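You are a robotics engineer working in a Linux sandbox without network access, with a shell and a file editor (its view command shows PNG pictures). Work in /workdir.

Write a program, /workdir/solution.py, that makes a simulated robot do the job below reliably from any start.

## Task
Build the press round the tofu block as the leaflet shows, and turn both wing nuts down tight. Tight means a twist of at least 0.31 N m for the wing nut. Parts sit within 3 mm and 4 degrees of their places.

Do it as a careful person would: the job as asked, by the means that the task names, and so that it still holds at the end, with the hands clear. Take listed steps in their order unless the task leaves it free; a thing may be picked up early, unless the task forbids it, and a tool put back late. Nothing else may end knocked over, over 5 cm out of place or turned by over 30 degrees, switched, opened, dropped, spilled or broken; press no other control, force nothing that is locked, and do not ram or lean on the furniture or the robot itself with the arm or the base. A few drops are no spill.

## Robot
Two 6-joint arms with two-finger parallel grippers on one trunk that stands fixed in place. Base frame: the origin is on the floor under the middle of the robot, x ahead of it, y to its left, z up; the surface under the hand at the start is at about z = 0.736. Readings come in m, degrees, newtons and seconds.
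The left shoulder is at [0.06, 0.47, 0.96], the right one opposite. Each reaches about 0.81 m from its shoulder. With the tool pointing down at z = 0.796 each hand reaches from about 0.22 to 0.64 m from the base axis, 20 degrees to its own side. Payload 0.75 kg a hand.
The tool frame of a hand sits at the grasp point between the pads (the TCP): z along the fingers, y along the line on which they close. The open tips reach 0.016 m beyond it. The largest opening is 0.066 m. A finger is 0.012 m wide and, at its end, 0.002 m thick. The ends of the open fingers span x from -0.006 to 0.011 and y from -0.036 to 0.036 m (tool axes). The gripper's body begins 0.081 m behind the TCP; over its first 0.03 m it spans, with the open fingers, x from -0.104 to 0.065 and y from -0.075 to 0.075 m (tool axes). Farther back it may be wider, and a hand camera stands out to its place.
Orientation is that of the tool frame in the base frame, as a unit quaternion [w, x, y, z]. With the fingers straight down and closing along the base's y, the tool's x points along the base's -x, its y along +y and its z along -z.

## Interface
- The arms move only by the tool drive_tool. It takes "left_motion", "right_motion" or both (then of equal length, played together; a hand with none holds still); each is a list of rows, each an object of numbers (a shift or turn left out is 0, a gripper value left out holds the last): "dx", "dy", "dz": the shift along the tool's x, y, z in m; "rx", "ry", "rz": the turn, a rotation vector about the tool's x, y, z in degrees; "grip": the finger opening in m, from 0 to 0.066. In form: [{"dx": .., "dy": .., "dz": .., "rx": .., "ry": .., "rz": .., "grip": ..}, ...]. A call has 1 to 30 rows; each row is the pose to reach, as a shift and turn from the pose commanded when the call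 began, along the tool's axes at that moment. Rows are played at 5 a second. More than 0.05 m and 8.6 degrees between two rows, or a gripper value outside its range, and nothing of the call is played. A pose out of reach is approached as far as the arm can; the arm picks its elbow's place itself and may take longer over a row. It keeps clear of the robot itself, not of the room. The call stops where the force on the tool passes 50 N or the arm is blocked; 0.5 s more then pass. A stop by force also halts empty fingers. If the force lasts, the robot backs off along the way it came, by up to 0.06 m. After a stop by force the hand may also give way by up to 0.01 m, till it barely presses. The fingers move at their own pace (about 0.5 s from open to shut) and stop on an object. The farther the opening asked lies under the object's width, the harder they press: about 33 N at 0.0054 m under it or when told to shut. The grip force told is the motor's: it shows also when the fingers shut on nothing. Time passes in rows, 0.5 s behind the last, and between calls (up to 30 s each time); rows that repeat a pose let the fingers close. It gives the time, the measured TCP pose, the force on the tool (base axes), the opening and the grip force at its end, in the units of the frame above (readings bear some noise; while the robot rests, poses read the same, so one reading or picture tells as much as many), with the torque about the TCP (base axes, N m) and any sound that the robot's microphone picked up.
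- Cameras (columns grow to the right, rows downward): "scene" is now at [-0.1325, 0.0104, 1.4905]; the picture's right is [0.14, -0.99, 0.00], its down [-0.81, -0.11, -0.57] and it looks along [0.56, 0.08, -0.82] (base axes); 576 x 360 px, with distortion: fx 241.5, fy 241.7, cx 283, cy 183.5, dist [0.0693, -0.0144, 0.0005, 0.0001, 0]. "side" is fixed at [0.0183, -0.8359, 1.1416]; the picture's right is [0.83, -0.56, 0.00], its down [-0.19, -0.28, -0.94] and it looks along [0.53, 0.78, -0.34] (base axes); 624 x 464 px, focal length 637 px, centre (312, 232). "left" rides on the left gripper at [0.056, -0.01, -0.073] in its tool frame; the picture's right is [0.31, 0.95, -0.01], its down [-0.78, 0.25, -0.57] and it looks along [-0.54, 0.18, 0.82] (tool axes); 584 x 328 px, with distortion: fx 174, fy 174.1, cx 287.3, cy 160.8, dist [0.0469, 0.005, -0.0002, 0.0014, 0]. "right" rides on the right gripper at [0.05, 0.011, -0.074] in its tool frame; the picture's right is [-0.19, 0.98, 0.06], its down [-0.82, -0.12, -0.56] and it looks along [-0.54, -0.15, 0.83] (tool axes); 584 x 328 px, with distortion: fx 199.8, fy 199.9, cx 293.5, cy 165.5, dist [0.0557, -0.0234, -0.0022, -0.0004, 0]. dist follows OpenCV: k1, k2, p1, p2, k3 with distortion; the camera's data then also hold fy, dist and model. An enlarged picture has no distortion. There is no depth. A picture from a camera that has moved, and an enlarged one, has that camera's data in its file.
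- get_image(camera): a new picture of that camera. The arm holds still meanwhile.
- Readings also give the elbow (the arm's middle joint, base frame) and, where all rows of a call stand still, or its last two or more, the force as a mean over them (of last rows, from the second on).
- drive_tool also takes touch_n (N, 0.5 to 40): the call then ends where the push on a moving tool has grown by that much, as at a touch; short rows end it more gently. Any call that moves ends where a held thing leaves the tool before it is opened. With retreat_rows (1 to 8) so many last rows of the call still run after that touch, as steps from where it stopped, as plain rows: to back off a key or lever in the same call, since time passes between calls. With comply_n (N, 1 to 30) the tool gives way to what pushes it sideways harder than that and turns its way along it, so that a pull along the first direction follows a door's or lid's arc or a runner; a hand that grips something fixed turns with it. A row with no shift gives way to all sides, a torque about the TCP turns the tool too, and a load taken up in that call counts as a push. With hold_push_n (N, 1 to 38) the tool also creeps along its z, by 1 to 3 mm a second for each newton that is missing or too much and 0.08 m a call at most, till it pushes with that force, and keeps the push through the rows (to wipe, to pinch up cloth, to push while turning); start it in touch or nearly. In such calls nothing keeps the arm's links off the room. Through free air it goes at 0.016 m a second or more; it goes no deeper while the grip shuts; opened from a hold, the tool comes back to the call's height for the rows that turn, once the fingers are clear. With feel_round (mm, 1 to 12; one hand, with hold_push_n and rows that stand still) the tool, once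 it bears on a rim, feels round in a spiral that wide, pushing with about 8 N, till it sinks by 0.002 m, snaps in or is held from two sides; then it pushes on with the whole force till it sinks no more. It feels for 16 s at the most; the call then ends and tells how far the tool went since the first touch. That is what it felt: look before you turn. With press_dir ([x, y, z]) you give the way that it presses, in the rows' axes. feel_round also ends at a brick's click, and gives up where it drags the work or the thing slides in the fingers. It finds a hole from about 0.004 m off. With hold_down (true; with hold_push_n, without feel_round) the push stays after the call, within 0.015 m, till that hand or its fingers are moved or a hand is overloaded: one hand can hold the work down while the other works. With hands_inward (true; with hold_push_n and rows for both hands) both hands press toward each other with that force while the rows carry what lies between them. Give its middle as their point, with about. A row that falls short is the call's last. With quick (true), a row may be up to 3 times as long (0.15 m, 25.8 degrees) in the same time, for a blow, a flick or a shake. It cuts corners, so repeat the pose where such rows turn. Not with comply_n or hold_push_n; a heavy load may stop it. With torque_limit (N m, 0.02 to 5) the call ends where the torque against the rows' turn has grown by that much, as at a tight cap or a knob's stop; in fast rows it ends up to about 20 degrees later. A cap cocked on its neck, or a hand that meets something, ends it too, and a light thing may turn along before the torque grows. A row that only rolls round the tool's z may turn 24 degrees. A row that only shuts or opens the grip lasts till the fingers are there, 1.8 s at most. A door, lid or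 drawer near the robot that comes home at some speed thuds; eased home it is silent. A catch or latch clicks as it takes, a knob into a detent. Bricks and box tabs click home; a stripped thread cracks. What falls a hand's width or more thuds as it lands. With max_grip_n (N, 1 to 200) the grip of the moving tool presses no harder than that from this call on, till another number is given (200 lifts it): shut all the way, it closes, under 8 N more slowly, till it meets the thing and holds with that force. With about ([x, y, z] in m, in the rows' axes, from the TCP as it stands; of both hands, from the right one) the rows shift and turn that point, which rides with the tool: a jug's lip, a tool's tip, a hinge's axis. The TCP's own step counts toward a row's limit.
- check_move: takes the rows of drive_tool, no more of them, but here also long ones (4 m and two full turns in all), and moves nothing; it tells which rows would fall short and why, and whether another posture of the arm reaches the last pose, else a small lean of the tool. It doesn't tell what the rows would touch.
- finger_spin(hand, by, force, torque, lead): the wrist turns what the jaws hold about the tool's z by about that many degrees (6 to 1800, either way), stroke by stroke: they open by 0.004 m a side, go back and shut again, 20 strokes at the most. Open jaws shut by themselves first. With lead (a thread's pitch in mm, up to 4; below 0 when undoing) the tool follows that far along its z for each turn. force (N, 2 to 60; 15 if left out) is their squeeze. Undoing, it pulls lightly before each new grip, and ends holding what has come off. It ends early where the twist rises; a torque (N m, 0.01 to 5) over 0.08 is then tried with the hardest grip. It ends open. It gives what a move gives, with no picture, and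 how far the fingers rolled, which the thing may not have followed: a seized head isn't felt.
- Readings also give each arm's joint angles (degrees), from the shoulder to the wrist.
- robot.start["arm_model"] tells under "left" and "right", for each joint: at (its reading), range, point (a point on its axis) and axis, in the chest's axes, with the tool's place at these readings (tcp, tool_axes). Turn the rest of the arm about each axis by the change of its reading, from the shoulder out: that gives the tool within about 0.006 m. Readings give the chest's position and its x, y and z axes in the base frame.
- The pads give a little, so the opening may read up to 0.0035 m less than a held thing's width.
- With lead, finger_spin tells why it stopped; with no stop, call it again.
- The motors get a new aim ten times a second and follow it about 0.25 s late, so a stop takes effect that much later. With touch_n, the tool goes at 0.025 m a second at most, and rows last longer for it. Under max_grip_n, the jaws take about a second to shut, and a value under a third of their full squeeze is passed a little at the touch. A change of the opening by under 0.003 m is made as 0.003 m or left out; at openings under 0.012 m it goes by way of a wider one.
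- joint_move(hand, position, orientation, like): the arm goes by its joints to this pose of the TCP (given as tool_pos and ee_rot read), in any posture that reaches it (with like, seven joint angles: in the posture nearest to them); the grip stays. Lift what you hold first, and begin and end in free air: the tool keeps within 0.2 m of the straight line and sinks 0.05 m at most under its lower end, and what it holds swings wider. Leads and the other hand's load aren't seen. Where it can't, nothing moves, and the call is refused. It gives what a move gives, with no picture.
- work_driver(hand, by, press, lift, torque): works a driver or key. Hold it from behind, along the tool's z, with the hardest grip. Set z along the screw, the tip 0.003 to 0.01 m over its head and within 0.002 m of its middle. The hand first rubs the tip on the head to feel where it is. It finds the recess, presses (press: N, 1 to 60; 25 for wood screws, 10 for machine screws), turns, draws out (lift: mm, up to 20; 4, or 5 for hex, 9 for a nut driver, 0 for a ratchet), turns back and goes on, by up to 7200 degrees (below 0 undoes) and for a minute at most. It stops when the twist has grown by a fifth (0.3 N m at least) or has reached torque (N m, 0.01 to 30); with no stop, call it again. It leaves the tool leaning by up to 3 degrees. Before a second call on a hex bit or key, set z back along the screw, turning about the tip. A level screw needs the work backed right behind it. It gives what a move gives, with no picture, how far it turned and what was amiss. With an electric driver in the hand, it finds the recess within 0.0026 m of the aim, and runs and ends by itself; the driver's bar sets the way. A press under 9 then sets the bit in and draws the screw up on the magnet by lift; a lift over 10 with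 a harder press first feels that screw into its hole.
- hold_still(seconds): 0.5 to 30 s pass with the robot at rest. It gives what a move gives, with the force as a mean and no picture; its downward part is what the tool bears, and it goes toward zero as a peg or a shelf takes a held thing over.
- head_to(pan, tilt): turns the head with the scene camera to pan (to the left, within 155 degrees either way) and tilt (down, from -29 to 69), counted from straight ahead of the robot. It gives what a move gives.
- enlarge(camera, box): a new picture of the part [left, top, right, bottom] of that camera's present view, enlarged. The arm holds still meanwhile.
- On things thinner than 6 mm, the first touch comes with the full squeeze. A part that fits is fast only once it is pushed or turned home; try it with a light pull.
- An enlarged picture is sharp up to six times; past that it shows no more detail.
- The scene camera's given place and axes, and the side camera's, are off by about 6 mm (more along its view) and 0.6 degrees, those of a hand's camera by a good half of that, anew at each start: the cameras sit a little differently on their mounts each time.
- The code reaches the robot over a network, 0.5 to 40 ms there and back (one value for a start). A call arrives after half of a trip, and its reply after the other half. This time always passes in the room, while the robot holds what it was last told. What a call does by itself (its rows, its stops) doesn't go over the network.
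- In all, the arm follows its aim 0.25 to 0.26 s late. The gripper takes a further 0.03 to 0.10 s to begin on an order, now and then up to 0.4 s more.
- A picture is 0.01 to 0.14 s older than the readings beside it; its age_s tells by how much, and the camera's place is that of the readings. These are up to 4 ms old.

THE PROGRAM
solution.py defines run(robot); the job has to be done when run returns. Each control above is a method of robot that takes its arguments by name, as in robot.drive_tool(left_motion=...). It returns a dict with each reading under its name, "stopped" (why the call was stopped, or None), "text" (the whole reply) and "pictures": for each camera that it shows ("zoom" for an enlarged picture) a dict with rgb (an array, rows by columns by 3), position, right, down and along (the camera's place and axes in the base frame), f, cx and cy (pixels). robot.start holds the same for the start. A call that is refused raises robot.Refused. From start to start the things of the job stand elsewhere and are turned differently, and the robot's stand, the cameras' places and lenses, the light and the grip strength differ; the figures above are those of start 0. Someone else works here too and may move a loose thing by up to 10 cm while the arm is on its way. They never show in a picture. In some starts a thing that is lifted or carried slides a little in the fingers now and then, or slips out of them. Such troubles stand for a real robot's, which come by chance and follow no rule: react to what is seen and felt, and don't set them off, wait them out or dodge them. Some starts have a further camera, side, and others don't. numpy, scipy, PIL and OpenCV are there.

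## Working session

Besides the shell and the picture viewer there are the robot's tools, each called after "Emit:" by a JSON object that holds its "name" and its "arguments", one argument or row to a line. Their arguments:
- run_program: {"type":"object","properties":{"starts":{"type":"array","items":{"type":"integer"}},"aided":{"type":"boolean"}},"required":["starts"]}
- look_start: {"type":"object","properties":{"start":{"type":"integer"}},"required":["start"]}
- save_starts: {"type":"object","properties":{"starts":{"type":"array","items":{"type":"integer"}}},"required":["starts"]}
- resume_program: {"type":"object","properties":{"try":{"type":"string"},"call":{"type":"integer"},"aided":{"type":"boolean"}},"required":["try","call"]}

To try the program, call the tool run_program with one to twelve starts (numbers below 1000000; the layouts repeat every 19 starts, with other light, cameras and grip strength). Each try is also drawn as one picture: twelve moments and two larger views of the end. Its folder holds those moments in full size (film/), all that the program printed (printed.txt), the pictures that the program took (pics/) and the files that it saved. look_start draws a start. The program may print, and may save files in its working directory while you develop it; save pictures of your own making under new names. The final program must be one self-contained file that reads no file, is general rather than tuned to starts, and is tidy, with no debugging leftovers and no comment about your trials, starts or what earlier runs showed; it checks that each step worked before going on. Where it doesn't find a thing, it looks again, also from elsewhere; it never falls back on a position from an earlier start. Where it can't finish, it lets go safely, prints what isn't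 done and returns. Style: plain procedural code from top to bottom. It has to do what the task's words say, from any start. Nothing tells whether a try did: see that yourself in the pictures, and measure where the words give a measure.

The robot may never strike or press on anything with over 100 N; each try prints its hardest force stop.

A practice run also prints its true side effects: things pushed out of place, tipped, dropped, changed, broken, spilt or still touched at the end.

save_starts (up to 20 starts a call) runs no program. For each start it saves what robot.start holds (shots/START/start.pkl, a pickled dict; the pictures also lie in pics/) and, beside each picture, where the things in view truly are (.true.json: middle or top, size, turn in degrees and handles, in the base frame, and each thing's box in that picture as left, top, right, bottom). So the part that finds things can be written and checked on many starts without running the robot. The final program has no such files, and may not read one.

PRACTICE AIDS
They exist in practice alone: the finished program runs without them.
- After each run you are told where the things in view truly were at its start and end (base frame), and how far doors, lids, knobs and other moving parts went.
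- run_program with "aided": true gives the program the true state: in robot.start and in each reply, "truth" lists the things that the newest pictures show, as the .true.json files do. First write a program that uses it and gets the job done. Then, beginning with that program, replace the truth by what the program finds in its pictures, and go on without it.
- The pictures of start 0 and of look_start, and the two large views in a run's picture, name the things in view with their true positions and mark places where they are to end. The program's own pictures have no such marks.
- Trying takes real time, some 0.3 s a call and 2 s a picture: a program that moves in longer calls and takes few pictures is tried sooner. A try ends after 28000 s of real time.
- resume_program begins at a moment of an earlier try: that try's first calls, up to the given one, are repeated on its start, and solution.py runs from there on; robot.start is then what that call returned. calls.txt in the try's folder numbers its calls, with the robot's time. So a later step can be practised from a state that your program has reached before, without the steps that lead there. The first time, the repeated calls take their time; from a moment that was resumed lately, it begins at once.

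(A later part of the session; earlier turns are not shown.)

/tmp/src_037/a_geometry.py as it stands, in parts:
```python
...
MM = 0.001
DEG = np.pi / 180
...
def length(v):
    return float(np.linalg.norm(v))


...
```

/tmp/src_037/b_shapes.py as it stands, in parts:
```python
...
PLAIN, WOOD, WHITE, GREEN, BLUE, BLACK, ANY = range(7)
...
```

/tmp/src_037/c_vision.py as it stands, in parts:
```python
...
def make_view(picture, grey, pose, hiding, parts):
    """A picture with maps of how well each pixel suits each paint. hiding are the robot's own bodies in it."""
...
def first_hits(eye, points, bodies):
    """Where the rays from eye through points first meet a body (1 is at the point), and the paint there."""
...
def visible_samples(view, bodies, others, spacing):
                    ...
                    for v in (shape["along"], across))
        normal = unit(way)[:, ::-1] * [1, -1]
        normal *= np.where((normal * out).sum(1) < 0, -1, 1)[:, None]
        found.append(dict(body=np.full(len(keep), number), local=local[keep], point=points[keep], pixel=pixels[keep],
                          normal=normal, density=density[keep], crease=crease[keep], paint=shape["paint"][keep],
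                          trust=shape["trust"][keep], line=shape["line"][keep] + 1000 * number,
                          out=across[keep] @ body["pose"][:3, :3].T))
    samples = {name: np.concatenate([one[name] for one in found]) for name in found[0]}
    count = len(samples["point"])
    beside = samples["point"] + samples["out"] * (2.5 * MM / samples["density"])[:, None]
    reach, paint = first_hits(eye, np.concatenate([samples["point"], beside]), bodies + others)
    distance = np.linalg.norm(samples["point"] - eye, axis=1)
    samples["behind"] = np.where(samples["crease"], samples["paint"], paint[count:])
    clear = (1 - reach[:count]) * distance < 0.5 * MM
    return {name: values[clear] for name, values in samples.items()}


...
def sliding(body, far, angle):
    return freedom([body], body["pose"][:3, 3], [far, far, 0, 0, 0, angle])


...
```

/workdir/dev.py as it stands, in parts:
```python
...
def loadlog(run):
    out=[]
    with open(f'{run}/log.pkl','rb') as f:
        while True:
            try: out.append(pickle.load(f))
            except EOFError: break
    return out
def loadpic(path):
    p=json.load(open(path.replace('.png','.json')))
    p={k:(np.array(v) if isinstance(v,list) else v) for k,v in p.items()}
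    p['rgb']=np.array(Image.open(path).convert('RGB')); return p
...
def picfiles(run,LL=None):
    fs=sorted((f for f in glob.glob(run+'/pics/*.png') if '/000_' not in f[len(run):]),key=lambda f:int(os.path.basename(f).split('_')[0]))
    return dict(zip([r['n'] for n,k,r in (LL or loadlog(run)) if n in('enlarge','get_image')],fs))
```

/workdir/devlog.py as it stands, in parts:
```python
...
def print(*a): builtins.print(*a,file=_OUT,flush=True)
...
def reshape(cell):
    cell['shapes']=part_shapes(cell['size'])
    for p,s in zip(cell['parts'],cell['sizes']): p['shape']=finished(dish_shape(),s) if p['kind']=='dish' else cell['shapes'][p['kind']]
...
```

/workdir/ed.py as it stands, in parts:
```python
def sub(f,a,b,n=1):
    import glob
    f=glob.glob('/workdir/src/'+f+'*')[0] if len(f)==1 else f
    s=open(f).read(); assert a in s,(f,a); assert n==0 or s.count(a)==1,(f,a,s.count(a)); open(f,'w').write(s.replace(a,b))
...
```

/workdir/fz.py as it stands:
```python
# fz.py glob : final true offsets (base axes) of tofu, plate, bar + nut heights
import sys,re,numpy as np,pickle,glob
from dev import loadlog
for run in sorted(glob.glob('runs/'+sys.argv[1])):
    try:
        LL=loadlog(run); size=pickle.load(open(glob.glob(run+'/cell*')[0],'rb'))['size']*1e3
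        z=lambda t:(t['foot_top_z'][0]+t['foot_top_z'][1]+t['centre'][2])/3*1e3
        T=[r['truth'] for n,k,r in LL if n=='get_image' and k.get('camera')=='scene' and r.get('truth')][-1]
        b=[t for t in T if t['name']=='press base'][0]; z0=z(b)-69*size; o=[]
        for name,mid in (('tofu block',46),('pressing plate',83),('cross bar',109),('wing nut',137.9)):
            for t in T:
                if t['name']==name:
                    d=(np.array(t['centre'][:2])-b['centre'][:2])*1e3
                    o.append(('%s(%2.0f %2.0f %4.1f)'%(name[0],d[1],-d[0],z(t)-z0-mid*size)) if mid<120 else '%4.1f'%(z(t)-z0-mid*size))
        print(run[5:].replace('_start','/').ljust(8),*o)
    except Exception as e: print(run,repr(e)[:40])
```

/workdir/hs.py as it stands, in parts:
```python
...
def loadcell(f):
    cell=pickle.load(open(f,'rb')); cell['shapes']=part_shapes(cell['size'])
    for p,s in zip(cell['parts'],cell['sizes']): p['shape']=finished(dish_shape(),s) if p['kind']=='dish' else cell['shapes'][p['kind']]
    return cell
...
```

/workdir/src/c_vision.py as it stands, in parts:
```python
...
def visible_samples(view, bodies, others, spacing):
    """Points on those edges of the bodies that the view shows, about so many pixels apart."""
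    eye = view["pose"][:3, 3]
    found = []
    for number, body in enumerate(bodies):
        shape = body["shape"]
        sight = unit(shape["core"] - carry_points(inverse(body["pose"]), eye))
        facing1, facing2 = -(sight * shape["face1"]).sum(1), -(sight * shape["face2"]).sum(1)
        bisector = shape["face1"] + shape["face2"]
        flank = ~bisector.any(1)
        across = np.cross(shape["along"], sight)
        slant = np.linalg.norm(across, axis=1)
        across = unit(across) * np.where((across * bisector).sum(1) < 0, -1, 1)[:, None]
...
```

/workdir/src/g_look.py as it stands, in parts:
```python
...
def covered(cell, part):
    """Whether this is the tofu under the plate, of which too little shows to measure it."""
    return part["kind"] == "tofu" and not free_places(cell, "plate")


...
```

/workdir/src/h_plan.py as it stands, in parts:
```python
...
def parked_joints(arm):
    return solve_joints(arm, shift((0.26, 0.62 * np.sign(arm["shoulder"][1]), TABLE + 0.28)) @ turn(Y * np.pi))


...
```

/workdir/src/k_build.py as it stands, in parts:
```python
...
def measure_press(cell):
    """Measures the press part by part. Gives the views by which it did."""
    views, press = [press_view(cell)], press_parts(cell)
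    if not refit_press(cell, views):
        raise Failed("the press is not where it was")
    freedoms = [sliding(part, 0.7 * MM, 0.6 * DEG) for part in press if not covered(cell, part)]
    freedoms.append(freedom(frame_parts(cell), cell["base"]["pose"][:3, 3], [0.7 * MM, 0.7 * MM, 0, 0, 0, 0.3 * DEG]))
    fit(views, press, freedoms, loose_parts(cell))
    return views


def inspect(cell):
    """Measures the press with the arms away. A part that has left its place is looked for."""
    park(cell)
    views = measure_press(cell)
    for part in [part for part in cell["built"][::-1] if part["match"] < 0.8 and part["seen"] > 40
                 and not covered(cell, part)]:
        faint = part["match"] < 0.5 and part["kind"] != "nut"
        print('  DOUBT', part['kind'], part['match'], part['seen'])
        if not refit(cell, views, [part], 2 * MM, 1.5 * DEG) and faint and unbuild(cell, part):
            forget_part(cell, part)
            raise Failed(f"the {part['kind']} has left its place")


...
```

```bash
cd /workdir && cat devlog.py | head -90; head -20 hs.py; ls runs/038_start154 | head -30; grep -n 'PLAIN, ' src/*.py | head -3
```

```text
import pickle, time
np.set_printoptions(suppress=True, linewidth=200, precision=1)
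U6=np.r_[[MM]*3,[DEG]*3]
class Log:
    def __init__(s, robot):
        s.robot=robot; s.start=robot.start; s.Refused=robot.Refused; s.n=globals().get('CALL',0); s.last=None
        s.f=open('log.pkl','wb'); s.rec('start',{},robot.start)
    def rec(s,name,kw,r):
        r=dict(r); r['n']=s.n; r['pictures']={k:{a:b for a,b in v.items() if a!='rgb'} for k,v in r.get('pictures',{}).items()}
        pickle.dump((name,kw,r),s.f); s.f.flush()
    def __getattr__(s,name):
        if name.startswith('__'): raise AttributeError(name)
        def f(**kw):
            s.n+=1
            r=getattr(s.robot,name)(**kw); s.rec(name,kw,r)
            if 'time' in r: s.last=r
            if r.get('stopped'): print('  [%d] STOP'%s.n,name,r['stopped'])
            snd=[k+': '+str(v) for k,v in r.items() if 'sound' in k.lower() or 'heard' in k.lower() or 'out of reach' in k]
            if snd: print('  [%d]'%s.n,snd)
            return r
        return f
import zlib, base64, builtins
_OUT=open('out.txt','w')
def print(*a): builtins.print(*a,file=_OUT,flush=True)
def say(*a): print(*a); builtins.print(*a)
_fit_hand=fit_hand; ROB=[None]; _make_view=make_view
def make_view(picture,grey,pose,*a):
    v=_make_view(picture,grey,pose,*a); v['rgb']=undistorted(picture,pose)[0].clip(0,255).astype(np.uint8); return v
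def _overlay(view,bodies,others):
    im=cv2.resize(view['rgb'],None,fx=2,fy=2,interpolation=cv2.INTER_CUBIC)
    s=visible_samples(view,list(bodies),list(others)+view.get('hiding',[]),5)
    for p,c in zip(s['pixel'],s['crease']):
        q=((p+0.5)*2-0.5).round().astype(int)
        im[max(q[1],0):q[1]+2,max(q[0],0):q[0]+2]=(0,255,255) if c else (255,0,255)
    return im
def fit_hand(arm,own,other,bodies,freedoms,others=()):
    P=true_pose(arm,own[0]['joints']); r=_fit_hand(arm,own,other,bodies,freedoms,others)
    if freedoms:
        n=ROB[0].n; t=freedoms[-1]['members'][0]
        for i,v in enumerate(own+other): cv2.imwrite('look%03d_%d.jpg'%(n,i),_overlay(v,bodies,others)[...,::-1])
        print('  [%d] look'%n,t['kind'],'m %.2f/%d'%(t['match'],t['seen']),'views',*['%.2f'%v['match'] for v in own+other],'hand',(difference(P,r[0])/U6).round(1),'moved',(freedoms[-1]['basis']@freedoms[-1]['amount']/U6).round(1))
    return r
KIND={'tofu block':'tofu','narrow side board':'narrow side','wide end board':'wide end','wide side board':'wide side','narrow end board':'narrow end','pressing plate':'plate','cross bar':'bar','press collar':'collar','wing nut':'nut'}
def truth(cell,out=None):
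    if 'truth' not in cell['robot'].start: return
    T=cell['robot'].get_image(camera='scene')['truth']; b=[t for t in T if t['name']=='press base']
    if not b: return
    B=inverse(level_pose(np.r_[b[0]['centre'][:2],b[0]['foot_top_z'][0]],b[0]['yaw']*DEG)); r=[]
    for t in T:
        k=KIND.get(t['name']); p=carry_points(B,np.r_[t['centre'][:2],t['foot_top_z'][0]])
        if k and abs(p[0])<.135 and abs(p[1])<.075:
            d,pl=min((((p-np.array(pl[:3])*cell['size'])/MM,pl) for pl in STEPS[k][0]),key=lambda d:length(d[0])); a=wrap(t['yaw']-b[0]['yaw']-pl[3],180)*(k not in('nut','collar'))
            r.append(''.join(w[0] for w in k.split())+(' %.1f'%length(d) if length(d)<2.3 and abs(a)<3 else ' !(%.1f %.1f %.1f %.0f)'%(*d,a)))
    (out or print)('   TRUE yaw',b[0]['yaw'],*r)
def save(cell):
    truth(cell)
    c={k:v for k,v in cell.items() if k not in('robot','shapes','press view')}; sh=[p.pop('shape') for p in cell['parts']]
    c['sizes']=[s['size'] for s in sh]
    open('cell%03d.pkl'%cell['robot'].n,'wb').write(pickle.dumps(c)); print('  checkpoint',cell['robot'].n)
    for p,s in zip(cell['parts'],sh): p['shape']=s
def reshape(cell):
    cell['shapes']=part_shapes(cell['size'])
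    for p,s in zip(cell['parts'],cell['sizes']): p['shape']=finished(dish_shape(),s) if p['kind']=='dish' else cell['shapes'][p['kind']]
_new_cell=new_cell; CELL=[None]
def new_cell(robot):
    if 'STATE' in globals():
        cell,pics=pickle.loads(zlib.decompress(base64.b64decode(STATE))); cell['robot']=robot; reshape(cell); cell.setdefault('rebuilt',False)
        robot.start=dict(robot.start,pictures={k:dict(v,rgb=np.zeros(v['rgb'],np.uint8)) for k,v in pics.items()})
    else: cell=_new_cell(robot)
    CELL[0]=cell; return cell
def begin(robot):
    robot=ROB[0]=Log(robot); cell=new_cell(robot)
    if not cell['fixtures']: survey(cell,0); save(cell)
    return cell
_tg=tumbled_guesses
def tumbled_guesses(views,shape,middle,known):
    open('near%03d.pkl'%ROB[0].n,'wb').write(zlib.compress(pickle.dumps(([{k:(x.astype(np.float16) if k in('tones','paints') else x) for k,x in v.items()} for v in views],shape,middle,known)),1)); _tg.views=views
    return _tg(views,shape,middle,known)
_fn=find_near
def find_near(cell,kind,spot):
    r=_fn(cell,kind,spot); print('  [%d] NEAR'%ROB[0].n,kind,spot/MM,r)
    if r:
        for i,v in enumerate(_tg.views): cv2.imwrite('near%03d_%d.jpg'%(ROB[0].n,i),_overlay(v,cell['parts'][-1:],cell['parts'][:-1])[...,::-1])
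    return r
def gd(g):
    P=g['pose']; z=P[:3,2]; return 'at %s tilt %.0f lean %.0f w%.0f o%.0f'%((carry_points(P,[.0027,0,.016])/MM).round(),np.arctan2(z[0],-z[2])/DEG,np.arcsin(z[1])/DEG,g['width']/MM,g['opening']/MM)
# hs.py glob : nut start heights: truth vs hand cameras vs head camera
import sys,re,glob,pickle,os
from dev import loadlog,loadpic,picfiles
exec(''.join(open(f).read() for f in sorted(glob.glob('/workdir/src/*.py'))))
z=lambda t:(t['foot_top_z'][0]+t['foot_top_z'][1]+t['centre'][2])/3*1e3
def loadcell(f):
    cell=pickle.load(open(f,'rb')); cell['shapes']=part_shapes(cell['size'])
    for p,s in zip(cell['parts'],cell['sizes']): p['shape']=finished(dish_shape(),s) if p['kind']=='dish' else cell['shapes'][p['kind']]
    return cell
if __name__=='__main__':
  E=[]
  for run in sorted(glob.glob('runs/'+sys.argv[1])):
    lines=open(run+'/out.txt').read().split('\n'); k=[i for i,l in enumerate(lines) if l.startswith('  STROKE')]
    if not k: continue
    n0=[int(l.split()[1]) for l in lines[:k[0]] if 'checkpoint' in l][-1]; cell=loadcell(run+'/cell%03d.pkl'%n0); size=cell['size']*1e3
    LL=loadlog(run); L={r['n']:r for n,kw,r in LL}; K={r['n']:(n,kw) for n,kw,r in LL}; nuts=built_nuts(cell); tr=[[],[]]; own=[[],[]]
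    for l in lines:
        m=re.match(r'\s+\[(\d+)\] look',l)
        if m: n=int(m[1])
        if l.startswith('  STROKE') and 'twirl' in l:
calls.txt
cell035.pkl
cell053.pkl
cell1150.pkl
cell117.pkl
cell1235.pkl
cell1279.pkl
cell1319.pkl
cell1369.pkl
cell1415.pkl
cell1458.pkl
cell1541.pkl
cell158.pkl
cell1610.pkl
cell1657.pkl
cell1705.pkl
cell1771.pkl
cell1900.pkl
cell1923.pkl
cell204.pkl
cell2313.pkl
cell251.pkl
cell368.pkl
cell699.pkl
cell751.pkl
cell797.pkl
film
film.png
log.pkl
look038_0.jpg
src/b_shapes.py:6:PLAIN, WOOD, WHITE, GREEN, BLUE, BLACK, ANY = range(7)
```

```bash
cd /workdir && cp src/c_vision.py /tmp/c_old.py && cat > /tmp/e.py <<'E'
from ed import *
sub('c','''    count = len(samples["point"])
    beside = samples["point"] + samples["out"] * (2.5 * MM / samples["density"])[:, None]
    reach, paint = first_hits(eye, np.concatenate([samples["point"], beside]), bodies + others)
    distance = np.linalg.norm(samples["point"] - eye, axis=1)
    samples["behind"] = np.where(samples["crease"], samples["paint"], paint[count:])
    clear = (1 - reach[:count]) * distance < 0.5 * MM
    return {name: values[clear] for name, values in samples.items()}
''','''    points = samples["point"] + np.multiply.outer((0, 2.5, -3.5), samples["out"] * MM / samples["density"][:, None])
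    reach, paint = (values.reshape(3, -1) for values in first_hits(eye, points.reshape(-1, 3), bodies + others))
    samples["behind"] = np.where(samples["crease"], samples["paint"], paint[1])
    clear = (1 - reach[0]) * np.linalg.norm(samples["point"] - eye, axis=1) < 0.5 * MM
    outshone = (samples["paint"] == WOOD) & (paint[2] == WHITE)
    return {name: values[clear & ~outshone] for name, values in samples.items()}
''')
E
PYTHONPATH=$PYTHONPATH:/workdir python /tmp/e.py
cat > ins.py <<'E'
# ins.py glob : redo the inspections after the checkpoints, compare with truth
from hs import *
import hs, builtins
np.set_printoptions(suppress=True,precision=1,linewidth=200)
hs.print=lambda *a:None
KIND={'tofu block':'tofu','narrow side board':'narrow side','wide end board':'wide end','wide side board':'wide side','narrow end board':'narrow end','pressing plate':'plate','cross bar':'bar','press collar':'collar','wing nut':'nut'}
if len(sys.argv)>2: exec(open(sys.argv[2]).read(),hs.__dict__)
for run in sorted(glob.glob('runs/'+sys.argv[1])):
    LL=loadlog(run); pf=picfiles(run,LL); L={r['n']:(n,k,r) for n,k,r in LL}; out=[]
    for f in sorted(glob.glob(run+'/cell*.pkl'),key=lambda f:int(f.split('cell')[1][:-4])):
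        n0=int(f.split('cell')[1][:-4]); cell=loadcell(f)
        if not 1<len(cell['built'])<11: continue
        n=min(n for n in L if n>n0 and L[n][0]=='enlarge')
        for arm in cell['arms']: arm['joints']=parked_joints(arm)
        hs.press_view=lambda cell:make_view(loadpic(pf[n]),cell['scene']['grey'],cell['scene']['pose'],[],cell['parts'])
        try: measure_press(cell)
        except Failed: out.append('F'); continue
        T=L[n0][2]['truth']; b=[t for t in T if t['name']=='press base'][0]; err=0
        for p in cell['built']:
            ds=[length(np.array(t['centre'][:2])-b['centre'][:2]-(p['pose']-cell['base']['pose'])[:2,3]) for t in T if KIND.get(t['name'])==p['kind']]
            if ds and min(ds)<.02 and not covered(cell,p): err=max(err,min(ds))
        w=min((p for p in cell['built'] if p['seen']>40 and not covered(cell,p)),key=lambda p:p['match'])
        out.append('%s%.2f/%d:%.1f'%(w['kind'][::7],w['match'],w['seen'],err/MM))
    builtins.print(run[14:],*out,flush=True)
E
(PYTHONPATH=$PYTHONPATH:/workdir timeout 500 python ins.py '038*' /tmp/c_old.py > /tmp/old.txt 2>&1 &); PYTHONPATH=$PYTHONPATH:/workdir timeout 500 python ins.py '038*' 2>&1 | tail -14; sleep 5; echo; tail -12 /tmp/old.txt
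```

```text
138 t0.94/102:1.0 t0.91/102:1.3 t0.92/102:1.4 wd0.89/113:1.5 wd0.88/94:1.2 wd0.80/76:1.3 wd0.82/77:1.4 wd0.95/53:1.6 p0.88/164:1.1
152 t0.94/141:0.9 t0.93/105:1.0 t0.94/104:1.0 t0.90/105:0.8 ns0.93/104:0.7 ns0.89/105:0.9 ne0.93/94:1.0 ns0.79/98:0.8 ns0.82/98:0.9
153 t0.91/137:0.4 t0.91/102:0.8 t0.88/102:0.7 t0.85/102:1.1 t0.89/102:0.8 wd0.92/81:0.8 ns0.93/103:0.9 ne0.95/87:1.0 wd0.80/51:0.9
154 ns0.96/49:0.5 ns0.96/49:0.7 wd0.98/95:0.8 wd0.96/94:1.0 ns0.97/49:0.7 wd0.96/96:0.9 wd0.96/95:1.1 ns0.99/76:0.9 wd0.97/90:0.8 wd0.96/83:0.9 wd0.92/79:1.0 wd0.95/53:0.8 ne0.94/84:1.0 ne0.90/86:1.0 ne0.96/83:1.3
155 t0.91/137:0.5 t0.89/102:0.7 t0.90/102:0.7 t0.89/102:0.7 wd0.95/92:0.7 wd0.96/77:0.8 ne0.96/89:2.1 ne0.93/89:1.1 ne0.93/89:1.5
156 t0.92/137:1.0 t0.93/100:1.1 t0.92/101:1.1 t0.90/101:1.1 wd0.94/85:0.9 ns0.91/103:1.0 ns0.86/100:1.3 ne0.91/89:1.2 ns0.90/102:1.3
157 t0.96/109:0.9 t0.96/82:0.8 t0.96/81:0.9 t0.95/81:0.7 ns0.93/78:0.9 wd0.86/64:1.4 wd0.88/65:1.5 ns0.89/82:1.2 ns0.84/82:1.0
158 t0.94/112:0.9 t0.91/83:1.0 t0.91/85:0.9 t0.92/83:0.9 wd0.92/84:1.1 wd0.94/68:1.1 ne0.94/80:1.6 wd0.89/50:1.2 wd0.86/50:1.2
159 t0.93/120:0.8 t0.94/94:0.8 t0.94/93:0.6 t0.92/94:0.8 wd0.95/90:1.7 wd0.98/72:0.8 ne0.94/83:0.9 ne0.95/87:0.8 p0.97/123:1.6
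160 t0.97/102:0.5 t0.96/102:0.5 wd0.90/111:0.9
171 t0.93/140:1.0 t0.94/103:0.8 t0.92/105:1.0 t0.92/105:0.8 ns0.91/41:1.1 ns0.94/105:1.3 ns0.76/103:0.9 wd0.90/48:1.1 ns0.90/103:1.4
172 t0.92/121:0.6 t0.95/93:0.8 t0.94/93:1.1 wd0.92/104:1.1 wd0.92/90:1.0 wd0.96/69:1.0 ns0.91/81:1.7 wd0.83/46:1.7 ns0.93/81:1.3

138 t0.94/102:1.0 ns0.73/102:1.3 ns0.74/70:1.4 ns0.58/75:1.5 ns0.56/78:1.2 wd0.80/76:1.3 wd0.82/77:1.4 wd0.95/53:1.6 p0.88/164:1.1
152 t0.94/141:0.9 ns0.93/85:1.0 ns0.80/86:1.0 t0.90/105:0.8 ns0.84/74:0.7 ns0.89/105:0.9 ne0.93/94:1.0 ns0.79/98:0.8 ns0.82/98:0.9
153 t0.91/137:0.4 t0.91/102:0.8 ns0.71/81:0.7 ns0.77/52:1.1 t0.89/102:0.8 wd0.92/81:0.8 ns0.93/103:0.9 ne0.95/87:1.0 wd0.80/51:0.9
154 ns0.64/79:0.5 ns0.64/79:0.7 ns0.53/66:0.9 ns0.47/55:1.0 ns0.68/79:0.7 ns0.64/64:0.9 ns0.49/54:1.1 ns0.96/78:0.9 ns0.65/66:0.8 ns0.55/57:0.9 ns0.56/57:1.0 wd0.95/53:0.8 ne0.94/84:1.0 ne0.90/86:1.0 ne0.96/83:1.3
155 t0.91/137:0.5 t0.89/102:0.7 t0.90/102:0.7 t0.89/102:0.7 ns0.77/69:0.7 wd0.96/77:0.8 ne0.96/89:2.1 ne0.93/89:1.1 ne0.93/89:1.5
156 t0.92/137:1.0 t0.93/100:1.1 t0.92/101:1.1 ns0.59/71:1.1 ns0.59/78:0.9 ns0.91/103:1.0 ns0.86/100:1.3 ne0.91/89:1.2 ns0.90/102:1.3
157 ns0.92/61:0.9 ns0.86/71:0.8 ns0.79/65:0.9 ns0.76/55:0.7 ns0.77/55:0.9 wd0.86/64:1.4 wd0.87/65:1.5 ns0.88/81:1.2 ns0.84/82:1.0
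158 ns0.93/78:0.9 t0.91/83:1.0 ns0.90/64:0.9 ns0.88/54:0.9 ns0.85/52:1.1 wd0.94/68:1.1 ne0.94/80:1.6 wd0.89/50:1.6 wd0.86/50:1.2
159 t0.93/120:0.8 t0.94/94:0.8 t0.94/93:0.6 t0.92/94:0.8 wd0.95/90:1.7 wd0.98/72:0.8 ne0.94/83:0.7 ne0.95/87:0.8 p0.97/123:1.6
160 t0.97/102:0.5 t0.96/102:0.5 ns0.90/56:0.9
171 t0.93/140:1.0 ns0.86/83:0.8 ns0.66/91:1.0 ns0.58/75:0.9 ns0.59/80:1.1 ns0.94/105:1.3 ns0.76/103:0.9 wd0.90/48:1.1 ns0.90/103:1.4
172 ns0.74/73:0.7 ns0.71/78:0.8 ns0.63/68:1.1 ns0.57/53:1.1 wd0.92/90:1.0 wd0.96/69:1.0 ns0.91/81:1.7 wd0.83/46:1.7 ns0.93/81:1.3
```

```bash
cd /workdir && cat > /tmp/e.py <<'E'
from ed import *
sub('k','''    freedoms = [sliding(part, 0.7 * MM, 0.6 * DEG) for part in press if not covered(cell, part)]
''','''    freedoms = [sliding(part, 0.7 * MM, 0.6 * DEG) for part in press if not covered(cell, part)]
    freedoms[0]["members"] += [part for part in press if covered(cell, part)]
''')
sub('k','part["seen"] > 40','part["seen"] > 32')
sub('c','''about so many pixels apart."""''','''about so many pixels apart.

    Wood of which only a sliver shows behind something white is left out, as the bright edge outshines its own.
    """''')
E
PYTHONPATH=$PYTHONPATH:/workdir python /tmp/e.py; cat src/l_nuts.py
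```

```text
# ---------------------------------------------------------------- the wing nuts
# Under a slanting bar the tofu and the plate creep aside, so both nuts start turned alike and get the same turns.
# While they run free, the fingers' edges push the wings round, which hardly stirs the press. Near their seats they are
# turned together by the wing tips, a grip that slips before it does harm. In the end the edges slowly push them tight.

TIGHT, FRICTION = 0.31, 0.55
WANTED_TWIST, IDLE_TWIST, TWIST_PER_ANGLE = TIGHT + FRICTION, 0.17, 0.41 / DEG
FEED, NEARLY_DOWN = 1.25 / (2 * np.pi), 1.8 * MM
ROD_TIP = ROD_TOP - (BED + TOFU + PLATE + BAR + COLLAR)
EDGE_LEAD = 40 * DEG
# The openings in mm to which the fingers close on a nut: quickly, gently, firmly.
BY_EDGES, BY_TIPS, BY_HUB = (24, 24, 24), (WING_SPAN + 10, WING_SPAN - 9, WING_SPAN - 9), (26.5, 13.5, 13.5)


def built_nuts(cell):
    return [part for part in cell["built"] if part["kind"] == "nut"]


def nut_height(cell, nut):
    return (nut["pose"] - place_pose(cell, nut["place"]))[2, 3]


def heading_of(joints):
    return joints[5] - joints[0]


def wing_grip(nut):
    return nut["pose"] @ level_pose(Z * (TIP + 5) * MM, 90 * DEG) @ turn(Y * np.pi)


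def wing_heading(nut, near):
    """The heading, near the given one, at which the hand closes on the wing tips."""
    return near + wrap(heading_of(joints_for(nut["arm"], wing_grip(nut))) - near, np.pi)


def round_nut(nut, heading):
    return wing_grip(nut) @ turn(Z * (heading - heading_of(joints_for(nut["arm"], wing_grip(nut)))))


def note_turn(nut, heading):
    """Notes that the nut has turned with its hand from that heading on."""
    angle = heading_of(nut["arm"]["joints"]) - heading
    nut["turned"] += angle
    nut["pose"] = nut["pose"] @ level_pose(-Z * FEED * nut["shape"]["size"] * angle, -angle)


def roll_hands(cell, nuts, headings, pace=19 * DEG, **options):
    """Rolls the nuts' hands to these headings. Tells whether they got there."""
    arms = [nut["arm"] for nut in nuts]
    turns = [(heading - heading_of(arm["command"])) * np.eye(6)[5] for arm, heading in zip(arms, headings)]
    shares = np.linspace(0, 1, int(np.abs(turns).max() / pace) + 2)[1:, None]
    try:
        play(cell, [(arm, arm["command"] + shares * whole) for arm, whole in zip(arms, turns)], **options)
    except Failed:
        return False
    return True


def start_nut(cell, arm, aim):
    """Sets the nut on the tip of its rod and turns it as far as the wrist goes. Tells whether it resists a light pull."""
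    nut, middle = arm["held"], [arm["hold"][:3, 3]]
    nut.update(place=aim["place"], arm=arm, turned=0, seated=False, resisted=0)
    headings = heading_of(arm["command"]) + np.linspace(0, HIGHEST[5] - arm["command"][5], 6)
    for heading in [*headings, None]:
        seat = level_pose(place_pose(cell, nut["place"])[:3, 3], yaw_of(hand_pose(arm) @ arm["hold"]))
        goal = seat @ inverse(arm["hold"])
        if heading is not None:
            height = sink(cell, arm, goal, middle, 5 * MM)
            print('   start', height / MM)
            steer(cell, arm, goal, middle, 0, 1.2 * MM * (height > (ROD_TIP - 0.5) * cell["size"]))
            roll_hands(cell, [nut], [heading], 8 * DEG)
    note_turn(nut, headings[0])
    rest = hand_pose(arm)
    step_to(cell, arm, shift(Z * 6 * MM) @ rest, middle, False)
    see_load(cell, arm, 2)
    print('   PULL %.1f %.1f seen %.1f' % (height_over(arm, goal, middle) / MM, height_over(arm, rest, middle) / MM, nut_height(cell, nut) / MM), cell['robot'].last[arm['side'] + '_contact_force'])
    lifted = height_over(arm, rest, middle) > 3 * MM
    if nut_height(cell, nut) > (ROD_TIP + (0.3 if lifted else 3)) * cell["size"]:
        step_to(cell, arm, shift(Z * 0.02) @ goal, middle)
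        roll_hands(cell, [nut], headings[:1])
        return False
    step_to(cell, arm, shift(Z * MM) @ rest, middle, False)
    set_grip(cell, arm, OPEN)
    arm["held"] = None
    look_at_nut(cell, nut)
    rise(cell, arm)
    return True


def look_at_nut(cell, nut, trust=1.0):
    """Sees how the nut is turned, and corrects its height by that share of what shows."""
    axis, height, yaw = place_pose(cell, nut["place"])[:2, 3], nut["pose"][2, 3], yaw_of(nut["pose"])
    for guess in yaw + np.r_[0, 45, -45, 90] * DEG:
        nut["pose"] = level_pose(np.r_[axis, height], guess)
        if look(cell, nut["arm"], nut, [0.3 * MM, 0.3 * MM, 1.5 * MM, 0, 0, 6 * DEG]) and nut["match"] > 0.72:
            print('   NUT h %.2f' % (nut_height(cell, nut) / MM), nut['arm']['side'], 'base', cell["base"]["pose"][:2, 3] / MM, '%.1f' % (yaw_of(cell["base"]["pose"]) / DEG))
            nut["pose"] = shift(Z * (1 - trust) * (height - nut["pose"][2, 3])) @ nut["pose"]
            nut["turned"] += wrap(yaw - yaw_of(nut["pose"]), np.pi)
            return
    nut["pose"] = level_pose(np.r_[axis, height], yaw)
    raise Failed("a nut is not seen on its rod")


def centre_on(cell, nut):
    arm = nut["arm"]
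    goal, tips = round_nut(nut, heading_of(arm["joints"])), [Z * 0.01]
    if abs(height_over(arm, goal, tips)) > 1.3 * MM or abs(level_misses(arm, goal, tips)).max() > 2.5 * MM:
        line_up(cell, arm, goal, tips, 1.1 * MM, False)
    else:
        centre(cell, arm, goal, tips, 1.1 * MM, 0.5)


def reach_nut(cell, nut):
    arm = nut["arm"]
    arm["grip"] = OPEN
    travel(cell, arm, joints_for(arm, shift(Z * HOVER) @ round_nut(nut, 0)))
    look_at_nut(cell, nut)
    line_up(cell, arm, shift(Z * 4 * MM) @ round_nut(nut, 0), [FINGERTIP], 2 * MM)
    centre_on(cell, nut)


def compare_nuts(cell, nuts):
    """Notes at what height, as an angle, each nut started. Views from opposite sides cancel each other's errors."""
    heights = []
    for heading in (-90 * DEG, 90 * DEG):
        roll_hands(cell, nuts, [heading, heading])
        for nut in nuts:
            look_at_nut(cell, nut)
        heights.append([nut_height(cell, nut) for nut in nuts])
    print('  COMPARE', *['%.2f' % (h / MM + FEED * cell["size"] / MM * n['turned']) for hs in heights for h, n in zip(hs, nuts)])
    for nut, height in zip(nuts, np.mean(heights, 0)):
        nut["late"] = height / (FEED * cell["size"]) + nut["turned"]


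def set_fingers(cell, nuts, openings, force=200):
    for nut, opening in zip(nuts, openings):
        nut["arm"]["grip"] = opening
    play(cell, [(nut["arm"], [nut["arm"]["command"]] * (4 if force < 10 else 1)) for nut in nuts], max_grip_n=force)


def take_nuts(cell, nuts, grips):
    """Closes the hands round the nuts without jolting the press. A grip is a heading and the openings."""
    roll_hands(cell, nuts, [heading for heading, _ in grips])
    for nut in nuts:
        centre_on(cell, nut)
    for openings, force in zip(np.transpose([openings for _, openings in grips]), (200, 5, 200)):
        set_fingers(cell, nuts, openings * cell["size"], force)


def release_nuts(cell, nuts):
    """Opens the hands, turns their brackets out of each other's way if need be, and measures the press."""
    set_fingers(cell, nuts, [OPEN, OPEN])
    if np.ptp([heading_of(arm["joints"]) for arm in cell["arms"]]) > 30 * DEG:
        roll_hands(cell, nuts, [0, 0])
    measure_press(cell)
    for nut in nuts:
        look_at_nut(cell, nut, 0.4)


def holding_heading(nut):
    """The heading at which a hand holds the press still by this nut, with its bracket turned from the other hand."""
    away = -45 * DEG * np.sign(nut["arm"]["shoulder"][1])
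    return np.clip(wing_heading(nut, away + 90 * DEG) - 90 * DEG, away - 60 * DEG, away + 60 * DEG)


def plate_drift(cell):
    """How far the plate is off its place along the bar."""
    return (inverse(cell["base"]["pose"]) @ parts_of(cell, "plate")[0]["pose"])[0, 3]


def lag(nut, drift):
    """The angle by which a nut is behind, by its turns and by the height at which it seems to have started.

    The plate creeps toward the lower nut, so the one that it has left is to lead.
    """
    return 0.75 * nut["late"] - nut["turned"] - np.sign(nut["place"][0]) * np.clip(24 * drift / MM, -100, 100) * DEG


def roll_to_seat(cell, nuts, firsts, last, pace, limit):
    """Turns the nuts from their first headings to the last, or till the twist has grown by that limit."""
    stopped = not roll_hands(cell, nuts, [last, last], pace, torque_limit=limit)
    for nut, first in zip(nuts, firsts):
        nut["seated"] = stopped
        note_turn(nut, first)


def twirl(cell, nuts):
    """Pushes the first nut, which runs free, round by up to half a turn."""
    touch = wing_heading(nuts[0], EDGE_LEAD) - EDGE_LEAD
    print('  STROKE t%.0f' % cell['robot'].last['time'], *['%.2f%s' % (nut_height(cell, n) / MM, '*' * (n is nuts[0])) for n in built_nuts(cell)], 'twirl', *['%.0f' % (n['turned'] / DEG) for n in built_nuts(cell)])
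    take_nuts(cell, nuts[:1], [(touch - 22 * DEG, BY_EDGES)])
    roll_to_seat(cell, nuts[:1], [touch], 108 * DEG, 10 * DEG, 0.3)
    release_nuts(cell, nuts[:1])


def turn_down(cell, nuts, level):
    """Turns the first nut by up to half a turn or till it seats. The other hand does the same, or holds the press."""
    headings = [wing_heading(nut, -12 * DEG) for nut in nuts]
    both = level and np.ptp(headings) < 30 * DEG and not nuts[1]["seated"]
    print('  STROKE t%.0f' % cell['robot'].last['time'], *['%.2f%s' % (nut_height(cell, n) / MM, '*' * bool(both or n is nuts[0])) for n in built_nuts(cell)], 'tips', *['%.0f' % (n['turned'] / DEG) for n in built_nuts(cell)])
    take_nuts(cell, nuts, [(headings[0], BY_TIPS), (headings[1], BY_TIPS) if both else (holding_heading(nuts[1]), BY_HUB)])
    if any(abs(nut["arm"]["opening"] - WING_SPAN * cell["size"]) > 5 * MM for nut in nuts[:1 + both]):
        raise Failed("the fingers missed a nut's wings")
    roll_to_seat(cell, nuts[:1 + both], headings, 90 * DEG, 7 * DEG, 0.16)
    release_nuts(cell, nuts)


def push_wings(cell, nut, last):
    """Rolls on in small steps till the wanted twist or that heading is reached. Gives the twist near the end."""
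    arm, twists = nut["arm"], [0]
    log = []
    while twists[-1] < WANTED_TWIST and heading_of(arm["command"]) < last and len(twists) < 90:
        step = np.clip((WANTED_TWIST - twists[-1]) / TWIST_PER_ANGLE, 0.5 * DEG, 2 * DEG)
        roll_hands(cell, [nut], [heading_of(arm["command"]) + step])
        twists.append(-arm["twist"])
        log.append('%.1f:%.2f' % ((heading_of(arm["joints"]) - last) / DEG + 45, -arm["twist"]))
    print('   WIND', arm['side'], 't%.0f' % cell['robot'].last['time'], *log)
    return max(twists[-4:])


def push_tight(cell, nuts):
    """Pushes the wings of the first nut round, and counts how often in a row it has resisted the wanted twist."""
    (nut, other), base = nuts, cell["base"]
    arm, before = nut["arm"], inverse(base["pose"]) @ nut["pose"]
    touch = wing_heading(nut, 20 * DEG - arm["joints"][0]) - EDGE_LEAD
    take_nuts(cell, nuts, [(touch - 7 * DEG, BY_EDGES), (holding_heading(other), BY_HUB)])
    reached = push_wings(cell, nut, touch + 45 * DEG)
    nut["seated"] = reached > IDLE_TWIST
    note_turn(nut, touch)
    roll_hands(cell, [nut], [heading_of(arm["command"]) - 5 * DEG])
    release_nuts(cell, nuts)
    if abs(wrap(yaw_of(inverse(base["pose"] @ before) @ nut["pose"]), np.pi)) > 7 * DEG:
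        nut["resisted"], other["resisted"] = 0, min(other["resisted"], 1)
    nut["resisted"] = nut["resisted"] + 1 if reached >= WANTED_TWIST else 0
    print('   PUSHED', arm['side'], '%.0f' % (yaw_of(inverse(base["pose"] @ before) @ nut["pose"]) / -DEG), nut['resisted'])


def tighten_nuts(cell):
    """Runs the nuts down and tightens them in turn, till each has resisted twice without moving on."""
    inspect(cell)
    nuts, drifts = built_nuts(cell), [plate_drift(cell)] * 2
    for nut in nuts:
        reach_nut(cell, nut)
    compare_nuts(cell, nuts)
    while min(nut["resisted"] for nut in nuts) < 2:
        if len(drifts) > 60:
            raise Failed("the nuts don't get tight")
        foreseen = drifts[-1] + 1.5 * (drifts[-1] - drifts[-2])
        nuts.sort(key=lambda nut: (nut["resisted"], -lag(nut, foreseen)))
        if nuts[0]["seated"]:
            push_tight(cell, nuts)
        elif nuts[1]["seated"] or np.mean([nut_height(cell, nut) for nut in nuts]) < NEARLY_DOWN:
            turn_down(cell, nuts, lag(nuts[0], foreseen) - lag(nuts[1], foreseen) < 110 * DEG)
        else:
            twirl(cell, nuts)
        drifts.append(plate_drift(cell))
        print('  PLATE t%.0f' % cell['robot'].last['time'], *['%s %.2f/%d %.2f %.2f' % (p['kind'], p['match'], p['seen'], *(inverse(cell["base"]["pose"]) @ p['pose'])[:2, 3] / MM) for p in parts_of(cell, 'plate') + parts_of(cell, 'bar')])
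    for nut in nuts:
        rise(cell, nut["arm"])
    inspect(cell)
```

```bash
cd /workdir && export PYTHONPATH=$PYTHONPATH:/workdir; grep -H COMPARE runs/038*/out.txt | sed 's/runs.038_start//;s/.out.txt//;s/  */ /g' | head -40; sed -n 20,50p hs.py; timeout 250 python hs.py '038*' 2>&1 | tail -14 | cut -c1-200; timeout 200 python fz.py '038*' | cut -c1-220
```

```text
138: COMPARE 8.84 7.89 7.97 7.65
152: COMPARE 6.91 6.68 7.00 6.36
153: COMPARE 9.40 9.14 9.04 8.78
154: COMPARE 6.60 6.09 5.86 6.05
155: COMPARE 9.61 9.03 9.25 8.95
156: COMPARE 7.80 7.72 8.03 7.62
157: COMPARE 9.10 8.06 7.82 8.05
158: COMPARE 9.04 8.06 8.39 8.49
159: COMPARE 9.54 8.77 9.45 8.75
171: COMPARE 6.77 6.67 7.17 6.73
172: COMPARE 9.14 9.75 9.18 10.07
        if l.startswith('  STROKE') and 'twirl' in l:
            w=l.split(); T=sum((L[i].get('truth') or [] for i in range(n,n-7,-1)),[]); b=[t for t in T if t['name']=='press base'][0]
            for j,nut in enumerate(nuts):
                t=[t for t in T if t['name']=='wing nut' and (t['centre'][1]>b['centre'][1])==(nut['arm']['side']=='left')]
                if t: tr[j].append(z(t[0])-z(b)+69*size-137.9*size+1.25*int(w[5+j])/360)
                own[j].append(float(w[2+j].strip('*'))+1.25*int(w[5+j])/360)
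    c=[i for i in (range(n0,0,-1) if '037' in run else range(n0+1,n0+9)) if K[i][0]=='enlarge' and K[i][1]['camera']=='scene'][0]
    f=picfiles(run,LL)[c]; pic=loadpic(f)
    for a in cell['arms']: a['joints']=parked_joints(a)
    v=[make_view(pic,cell['scene']['grey'],cell['scene']['pose'],arm_bodies(cell),cell['parts'])]; press=press_parts(cell)
    globals()['press_view']=lambda c:v[0]; measure_press(cell)
    for nut in nuts: nut['pose']=level_pose(np.r_[place_pose(cell,nut['place'])[:2,3],nut['pose'][2,3]],yaw_of(nut['pose']))
    fr=[freedom([cell['base']]+nuts,cell['base']['pose'][:3,3],[MM,MM,0,0,0,DEG])]+[freedom([p],p['pose'][:3,3],[0,0,2*MM,0,0,4*DEG]) for p in nuts]
    fit(v,[cell['base']]+nuts,fr,cell['built'][:-2])
    hd=[nut_height(cell,n)/MM+1.25*n['turned']/2/np.pi for n in nuts]; s=1 if nuts[0]['arm']['side']=='right' else -1
    e=[s*(np.mean(x[0])-np.mean(x[1])) for x in (tr,own,hd)]; E.append(e)
    st=' '.join('%.1f'%(float(l.split()[1])-ROD_TIP*size) if 'start' in l else '|' for l in lines if l.startswith(('   start','   PULL')))
    print(run[5:].replace('_start','/').ljust(8),'true %.2f %.2f'%tuple(np.mean(t)-ROD_TIP*size for t in tr),'diff true %5.2f hand %5.2f head %5.2f'%tuple(e),nuts[0]['arm']['side'][0],st[-70:])
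  E=np.array(E); print('err mean',(E[:,1:]-E[:,:1]).mean(0),'sd',(E[:,1:]-E[:,:1]).std(0))
038/138  true -1.82 -1.88 diff true  0.07 hand  0.47 head -0.06 r 1.8 1.7 1.2 -0.3 -0.7 -1.5 | -1.3 -1.4 -1.7 -2.3 -2.9 -4.4 |
038/152  true -3.80 -3.85 diff true  0.05 hand  0.36 head  0.26 r -2.9 -2.9 -3.6 -4.0 -4.3 -4.7 | 1.0 -1.6 -2.1 -2.6 -3.2 -4.2 |
038/153  true -2.27 -2.17 diff true -0.09 hand -0.29 head  0.23 r 0.2 0.3 -0.6 -1.1 -1.6 -2.4 | 1.6 1.6 -0.1 -2.1 -3.7 -5.8 |
038/154  true -3.28 -3.32 diff true  0.04 hand -0.33 head -0.32 r -1.4 -1.5 -2.0 -2.6 -3.6 -4.0 | -1.7 -1.7 -2.6 -4.1 -4.6 -5.1 |
038/155  true -1.18 -1.17 diff true -0.01 hand -0.05 head -0.94 r 1.4 1.3 0.7 0.1 -0.4 -1.5 | 2.1 2.0 0.9 0.1 -0.7 -1.9 |
038/156  true -3.34 -3.16 diff true -0.18 hand  0.02 head -0.16 r -1.6 -1.6 -2.0 -2.3 -2.7 -2.9 | -1.9 -2.0 -3.6 -4.8 -5.0 -5.8 |
038/157  true -2.15 -2.01 diff true -0.13 hand -0.43 head -0.22 r -0.4 -0.5 -1.4 -2.3 -2.8 -4.0 | -0.6 -0.7 -1.1 -2.7 -4.3 -5.5 |
038/158  true -1.41 -1.36 diff true -0.05 hand -0.20 head -0.53 r -0.9 -0.9 -2.3 -3.1 -3.6 -4.2 | -0.1 -0.1 -0.6 -0.6 -1.2 -2.6 |
038/159  true -1.23 -1.31 diff true  0.08 hand -0.08 head  0.30 r 1.6 1.6 1.2 -1.1 -1.5 -2.5 | 1.6 1.6 0.8 -0.1 -1.0 -2.6 |
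038/171  true -3.72 -3.93 diff true  0.21 hand  0.38 head  0.62 r 0.4 0.2 -1.0 -1.8 -2.8 -3.4 | -2.4 -2.4 -3.8 -5.3 -6.0 -6.5 |
038/172  true -2.24 -1.27 diff true -0.97 hand -1.12 head -1.34 r -1.1 -1.1 -1.3 -1.8 -1.8 -2.0 | 2.6 2.4 2.1 2.0 2.2 1.6 |
err mean [-0.02659101 -0.10700727] sd [0.24457384 0.38444246]
038/138  t( 0 -0  0.3) p(-1 -1  0.2) c(-1 -0  0.2)  0.3  0.3
038/152  t(-1 -0 -1.0) p( 0 -1 -1.4) c( 0 -1 -1.2) -0.7 -1.7
038/153  t( 0 -0 -1.2) p( 0 -0 -2.5) c( 0 -1 -2.5) -2.1 -2.1
038/154  t(-1 -0 -0.2) p( 0 -2 -0.1) c(-1 -0 -0.1)  0.1  0.1
038/155  t(-2 -1 -0.0) p( 0 -1 -0.1) c(-1 -2 -0.1) -0.2 -0.2
038/156  t( 1 -1 -0.1) p( 0 -0 -0.1) c( 0 -0 -0.6) -0.4 -0.4
038/157  t( 0 -2  0.3) p(-1 -0  0.2) c( 0 -0  0.2)  0.2  0.2
038/158  t( 0 -0 -0.1) p(-1 -0  0.1) c(-1 -2  0.2)  0.4  0.4
038/159  t( 0 -2 -0.9) p( 0 -1 -1.8) c( 1 -0 -1.7) -1.9 -1.6
038/160  t( 1 -0  0.0) p(-239 -328 -66.0) c(249 -354 -100.1) -128.0 -128.0
038/171  t( 1 -0 -0.3) p( 0 -0 -0.4) c( 1 -0 -0.3) -0.1 -0.1
038/172  t( 0 -0 -0.2) p(-1 -2 -0.1) c(-1 -1 -0.2) -0.1 -0.1
```

```bash
cd /workdir && export PYTHONPATH=$PYTHONPATH:/workdir; timeout 500 python hs.py '03[35]*' 2>&1 | cut -c1-66 | tail -26; diff /tmp/src_037/l_nuts.py src/l_nuts.py | grep '^<' | cut -c1-170
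```

```text
Traceback (most recent call last):
  File "/workdir/hs.py", line 24, in <module>
    if t: tr[j].append(z(t[0])-z(b)+69*size-137.9*size+1.25*int(w[
                                                            ~~~^^^
ValueError: invalid literal for int() with base 10: '[77.8'
< PITCH, NEARLY_DOWN = 1.25 * MM, 1.8 * MM
<     nut["pose"] = nut["pose"] @ level_pose(-Z * PITCH * angle / (2 * np.pi), -angle)
<     nut.update(place=aim["place"], arm=arm, turned=0, starts=[], seated=False, resisted=0)
<     late = np.pi * np.mean(nut["starts"] or [0]) / PITCH
<     return late - nut["turned"] - np.sign(nut["place"][0]) * np.clip(24 * drift / MM, -100, 100) * DEG
<     for nut in nuts:
<         nut["starts"].append(nut_height(cell, nut) + PITCH * nut["turned"] / (2 * np.pi))
```

```bash
cd /workdir; export PYTHONPATH=$PYTHONPATH:/workdir; timeout 500 python hs.py '03[57]*' 2>&1 | cut -c1-66 | tail -26
```

```text
035/102  true -1.45 -1.47 diff true  0.03 hand  0.37 head -0.27 r 
035/118  true -2.35 -3.01 diff true  0.66 hand  1.19 head  0.79 r 
035/133  true -3.80 -3.85 diff true  0.04 hand  0.31 head  0.17 r 
035/134  true -2.38 -2.28 diff true -0.10 hand  0.63 head  0.02 r 
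035/135  true -3.36 -3.43 diff true  0.06 hand  0.24 head  0.07 r 
035/136  true -0.66 -0.85 diff true  0.19 hand  0.46 head -0.38 r 
035/137  true -3.19 -3.19 diff true -0.00 hand  0.32 head -1.40 r 
035/139  true -1.56 -1.04 diff true -0.52 hand -0.47 head -0.42 r 
035/140  true -1.36 -1.35 diff true -0.01 hand  0.27 head  0.08 r 
035/141  true -3.25 -3.06 diff true -0.19 hand  0.39 head -0.21 r 
035/96   true -2.22 -2.33 diff true  0.11 hand  0.74 head  0.34 r 
037/1    true -2.28 -2.26 diff true -0.02 hand  0.54 head  0.34 r 
037/133  true -3.83 -3.81 diff true -0.02 hand  0.28 head  0.65 r 
037/134  true -2.39 -2.36 diff true -0.03 hand  0.68 head  0.55 r 
037/23   true -3.15 -3.18 diff true  0.03 hand -0.07 head  0.28 r 
037/39   true -2.25 -2.26 diff true  0.01 hand  0.56 head  0.45 r 
037/58   true -2.09 -2.04 diff true -0.04 hand  0.43 head  0.30 r 
037/62   true -2.00 -1.98 diff true -0.03 hand  0.17 head -0.21 r 
037/77   true -2.49 -2.44 diff true -0.05 hand  0.38 head -0.07 r 
037/96   true -2.31 -2.40 diff true  0.09 hand  0.65 head  0.58 r 
err mean [0.39416761 0.07282329] sd [0.21588052 0.44568687]
```

```bash
cd /workdir && export PYTHONPATH=$PYTHONPATH:/workdir; cat > /tmp/h2.py <<'E'
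import glob,re,numpy as np,pickle
true={138:.07,152:.05,153:-.09,154:.04,155:-.01,156:-.18,157:-.13,158:-.05,159:.08,171:.21,172:-.97}
E=[]
for st,t in true.items():
    run='runs/038_start%d'%st; size=pickle.load(open(sorted(glob.glob(run+'/cell*.pkl'))[0],'rb'))['size']*1e3
    S={'right':[],'left':[]}; pend=[]; on=False; kind=None
    for l in open(run+'/out.txt'):
        w=l.split()
        if l.startswith('  COMPARE'): c=list(map(float,w[1:])); on=True
        elif on and l.startswith('   NUT h'): pend.append((w[3],float(w[2])))
        elif l.startswith('  STROKE'):
            for s,h in pend: S[s].append((kind,h+1.25*size*int(w[5+(s=='left')])/360))
            pend=[]; kind=w[4]
        elif 'WIND' in l: break
    tw={s:[h for k,h in S[s] if k=='twirl'] for s in S}; al={s:[h for k,h in S[s]] for s in S}
    e=[np.mean(tw['right'])-np.mean(tw['left'])-t,np.mean(al['right'])-np.mean(al['left'])-t,np.mean(tw['right']+c[::2])-np.mean(tw['left']+c[1::2])-t,np.mean(al['right']+c[::2])-np.mean(al['left']+c[1::2])-t]
    E.append(e); print(st,len(tw['right']),len(al['right']),np.round(e,2),np.round(al['right'],1),np.round(al['left'],1))
print(np.mean(E,0).round(2),np.std(E,0).round(2))
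E
python /tmp/h2.py | sed 's/  */ /g' | cut -c1-200
```

```text
138 11 16 [0.35 0.26 0.39 0.3 ] [8.1 8.2 8. 8.2 8.4 8.3 8.2 8.5 8.1 8. 8.2 8. 8.4 8.4 8.1 8.3] [7.5 7.7 7.7 7.8 7.9 7.9 7.9 7.8 8. 8.1 8.3 8.1 7.8]
152 8 11 [0.13 0.08 0.19 0.13] [7.1 6.8 6.7 6.9 7. 6.9 6.8 6.8 6.8 6.9 7.1] [6.4 6.8 6.7 7.1 6.6 6.6 6.9 7. 6.9]
153 11 16 [-0.35 -0.31 -0.24 -0.24] [8.7 9. 8.5 9.1 8.9 8.8 9. 9. 8.9 8.8 9.1 8.8 8.8 8.9 8.7 8.8] [9.5 9.2 9.5 9.4 9.4 9.3 9.6 9.1 9.2 9.1 9.2 9.1 9.2 9.1 9. ]
154 8 11 [-0.61 -0.43 -0.45 -0.34] [5.9 6.2 6. 6.4 6.4 6.3 6.4 6.4 5.9 6. 6.2] [6.8 6.5 6.9 6.6 6.8 7. 6.9 6. 6. 5.9]
155 13 19 [-0.23 -0.26 -0.12 -0.18] [ 9.4 9.5 9.1 9.1 9.6 9.4 9.1 9.4 9.5 9.4 9.1 9.2 9.3 9.4
 9.3 9.5 9.2 9.3 10.6] [ 9.5 9.5 9.5 9.5 9.5 9.5 9.7 9.5 9.7 9.7 9.5 9.4 10.6 9.9
 9.5 10.1]
156 10 14 [-0.03 -0.03 0.06 0.03] [7.9 8.3 7.8 8.1 7.9 7.8 7.7 7.9 7.8 7.8 7.8 7.8 7.7 7.7] [8.1 8. 8. 7.9 8.3 8.2 8.3 8.1 8. 8.2 7.9 7.9]
157 10 12 [-0.48 -0.45 -0.31 -0.31] [7.7 7.8 7.8 8. 8.2 7.8 7.7 7.9 7.7 7.9 7.9 7.9] [8. 8.4 8.5 8.4 8.4 8.7 8.3 8.8 8.6 8.4 8.4]
158 11 13 [-0.31 -0.29 -0.18 -0.18] [8.3 8.7 8.1 8.6 8.6 8.8 8.7 8.6 8.5 8.5 8.4 8.3 8. ] [8.6 8.8 8.9 8.8 8.8 8.9 8.9 9.1 9. 9.1 8.4 8.5]
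159 12 18 [-0.48 -0.19 -0.3 -0.09] [ 9.3 9.2 9.2 9. 9.2 9.4 9.1 9.2 9.2 9.2 9.1 9. 9.4 9.4
 9.2 10.3 9.7 10. ] [9.6 9.5 9.8 9.2 9.5 9.8 9.5 9.5 9.8 9.4 9.2 8.8 9. 9.7 9.5 9.2]
171 8 13 [ 0.11 -0.13 0.09 -0.1 ] [7.1 7. 7.1 6.8 7.1 6.8 6.9 6.8 6.6 6.7 8.1 6.7 6.7] [6.7 6.6 6.7 6.5 6.7 6.7 7. 6.9 7.7 7.1 7.1]
172 11 14 [-0.32 -0.29 -0.24 -0.23] [8.9 8.9 8.7 9.1 8.9 9. 8.8 8.8 9. 8.8 8.6 9. 8.9 9.1] [10.1 10.1 10.4 10. 10.3 9.9 10.4 10.2 10. 10. 10.3 10.4 10. 10.2]
[-0.2 -0.19 -0.1 -0.11] [0.29 0.21 0.24 0.19]
```

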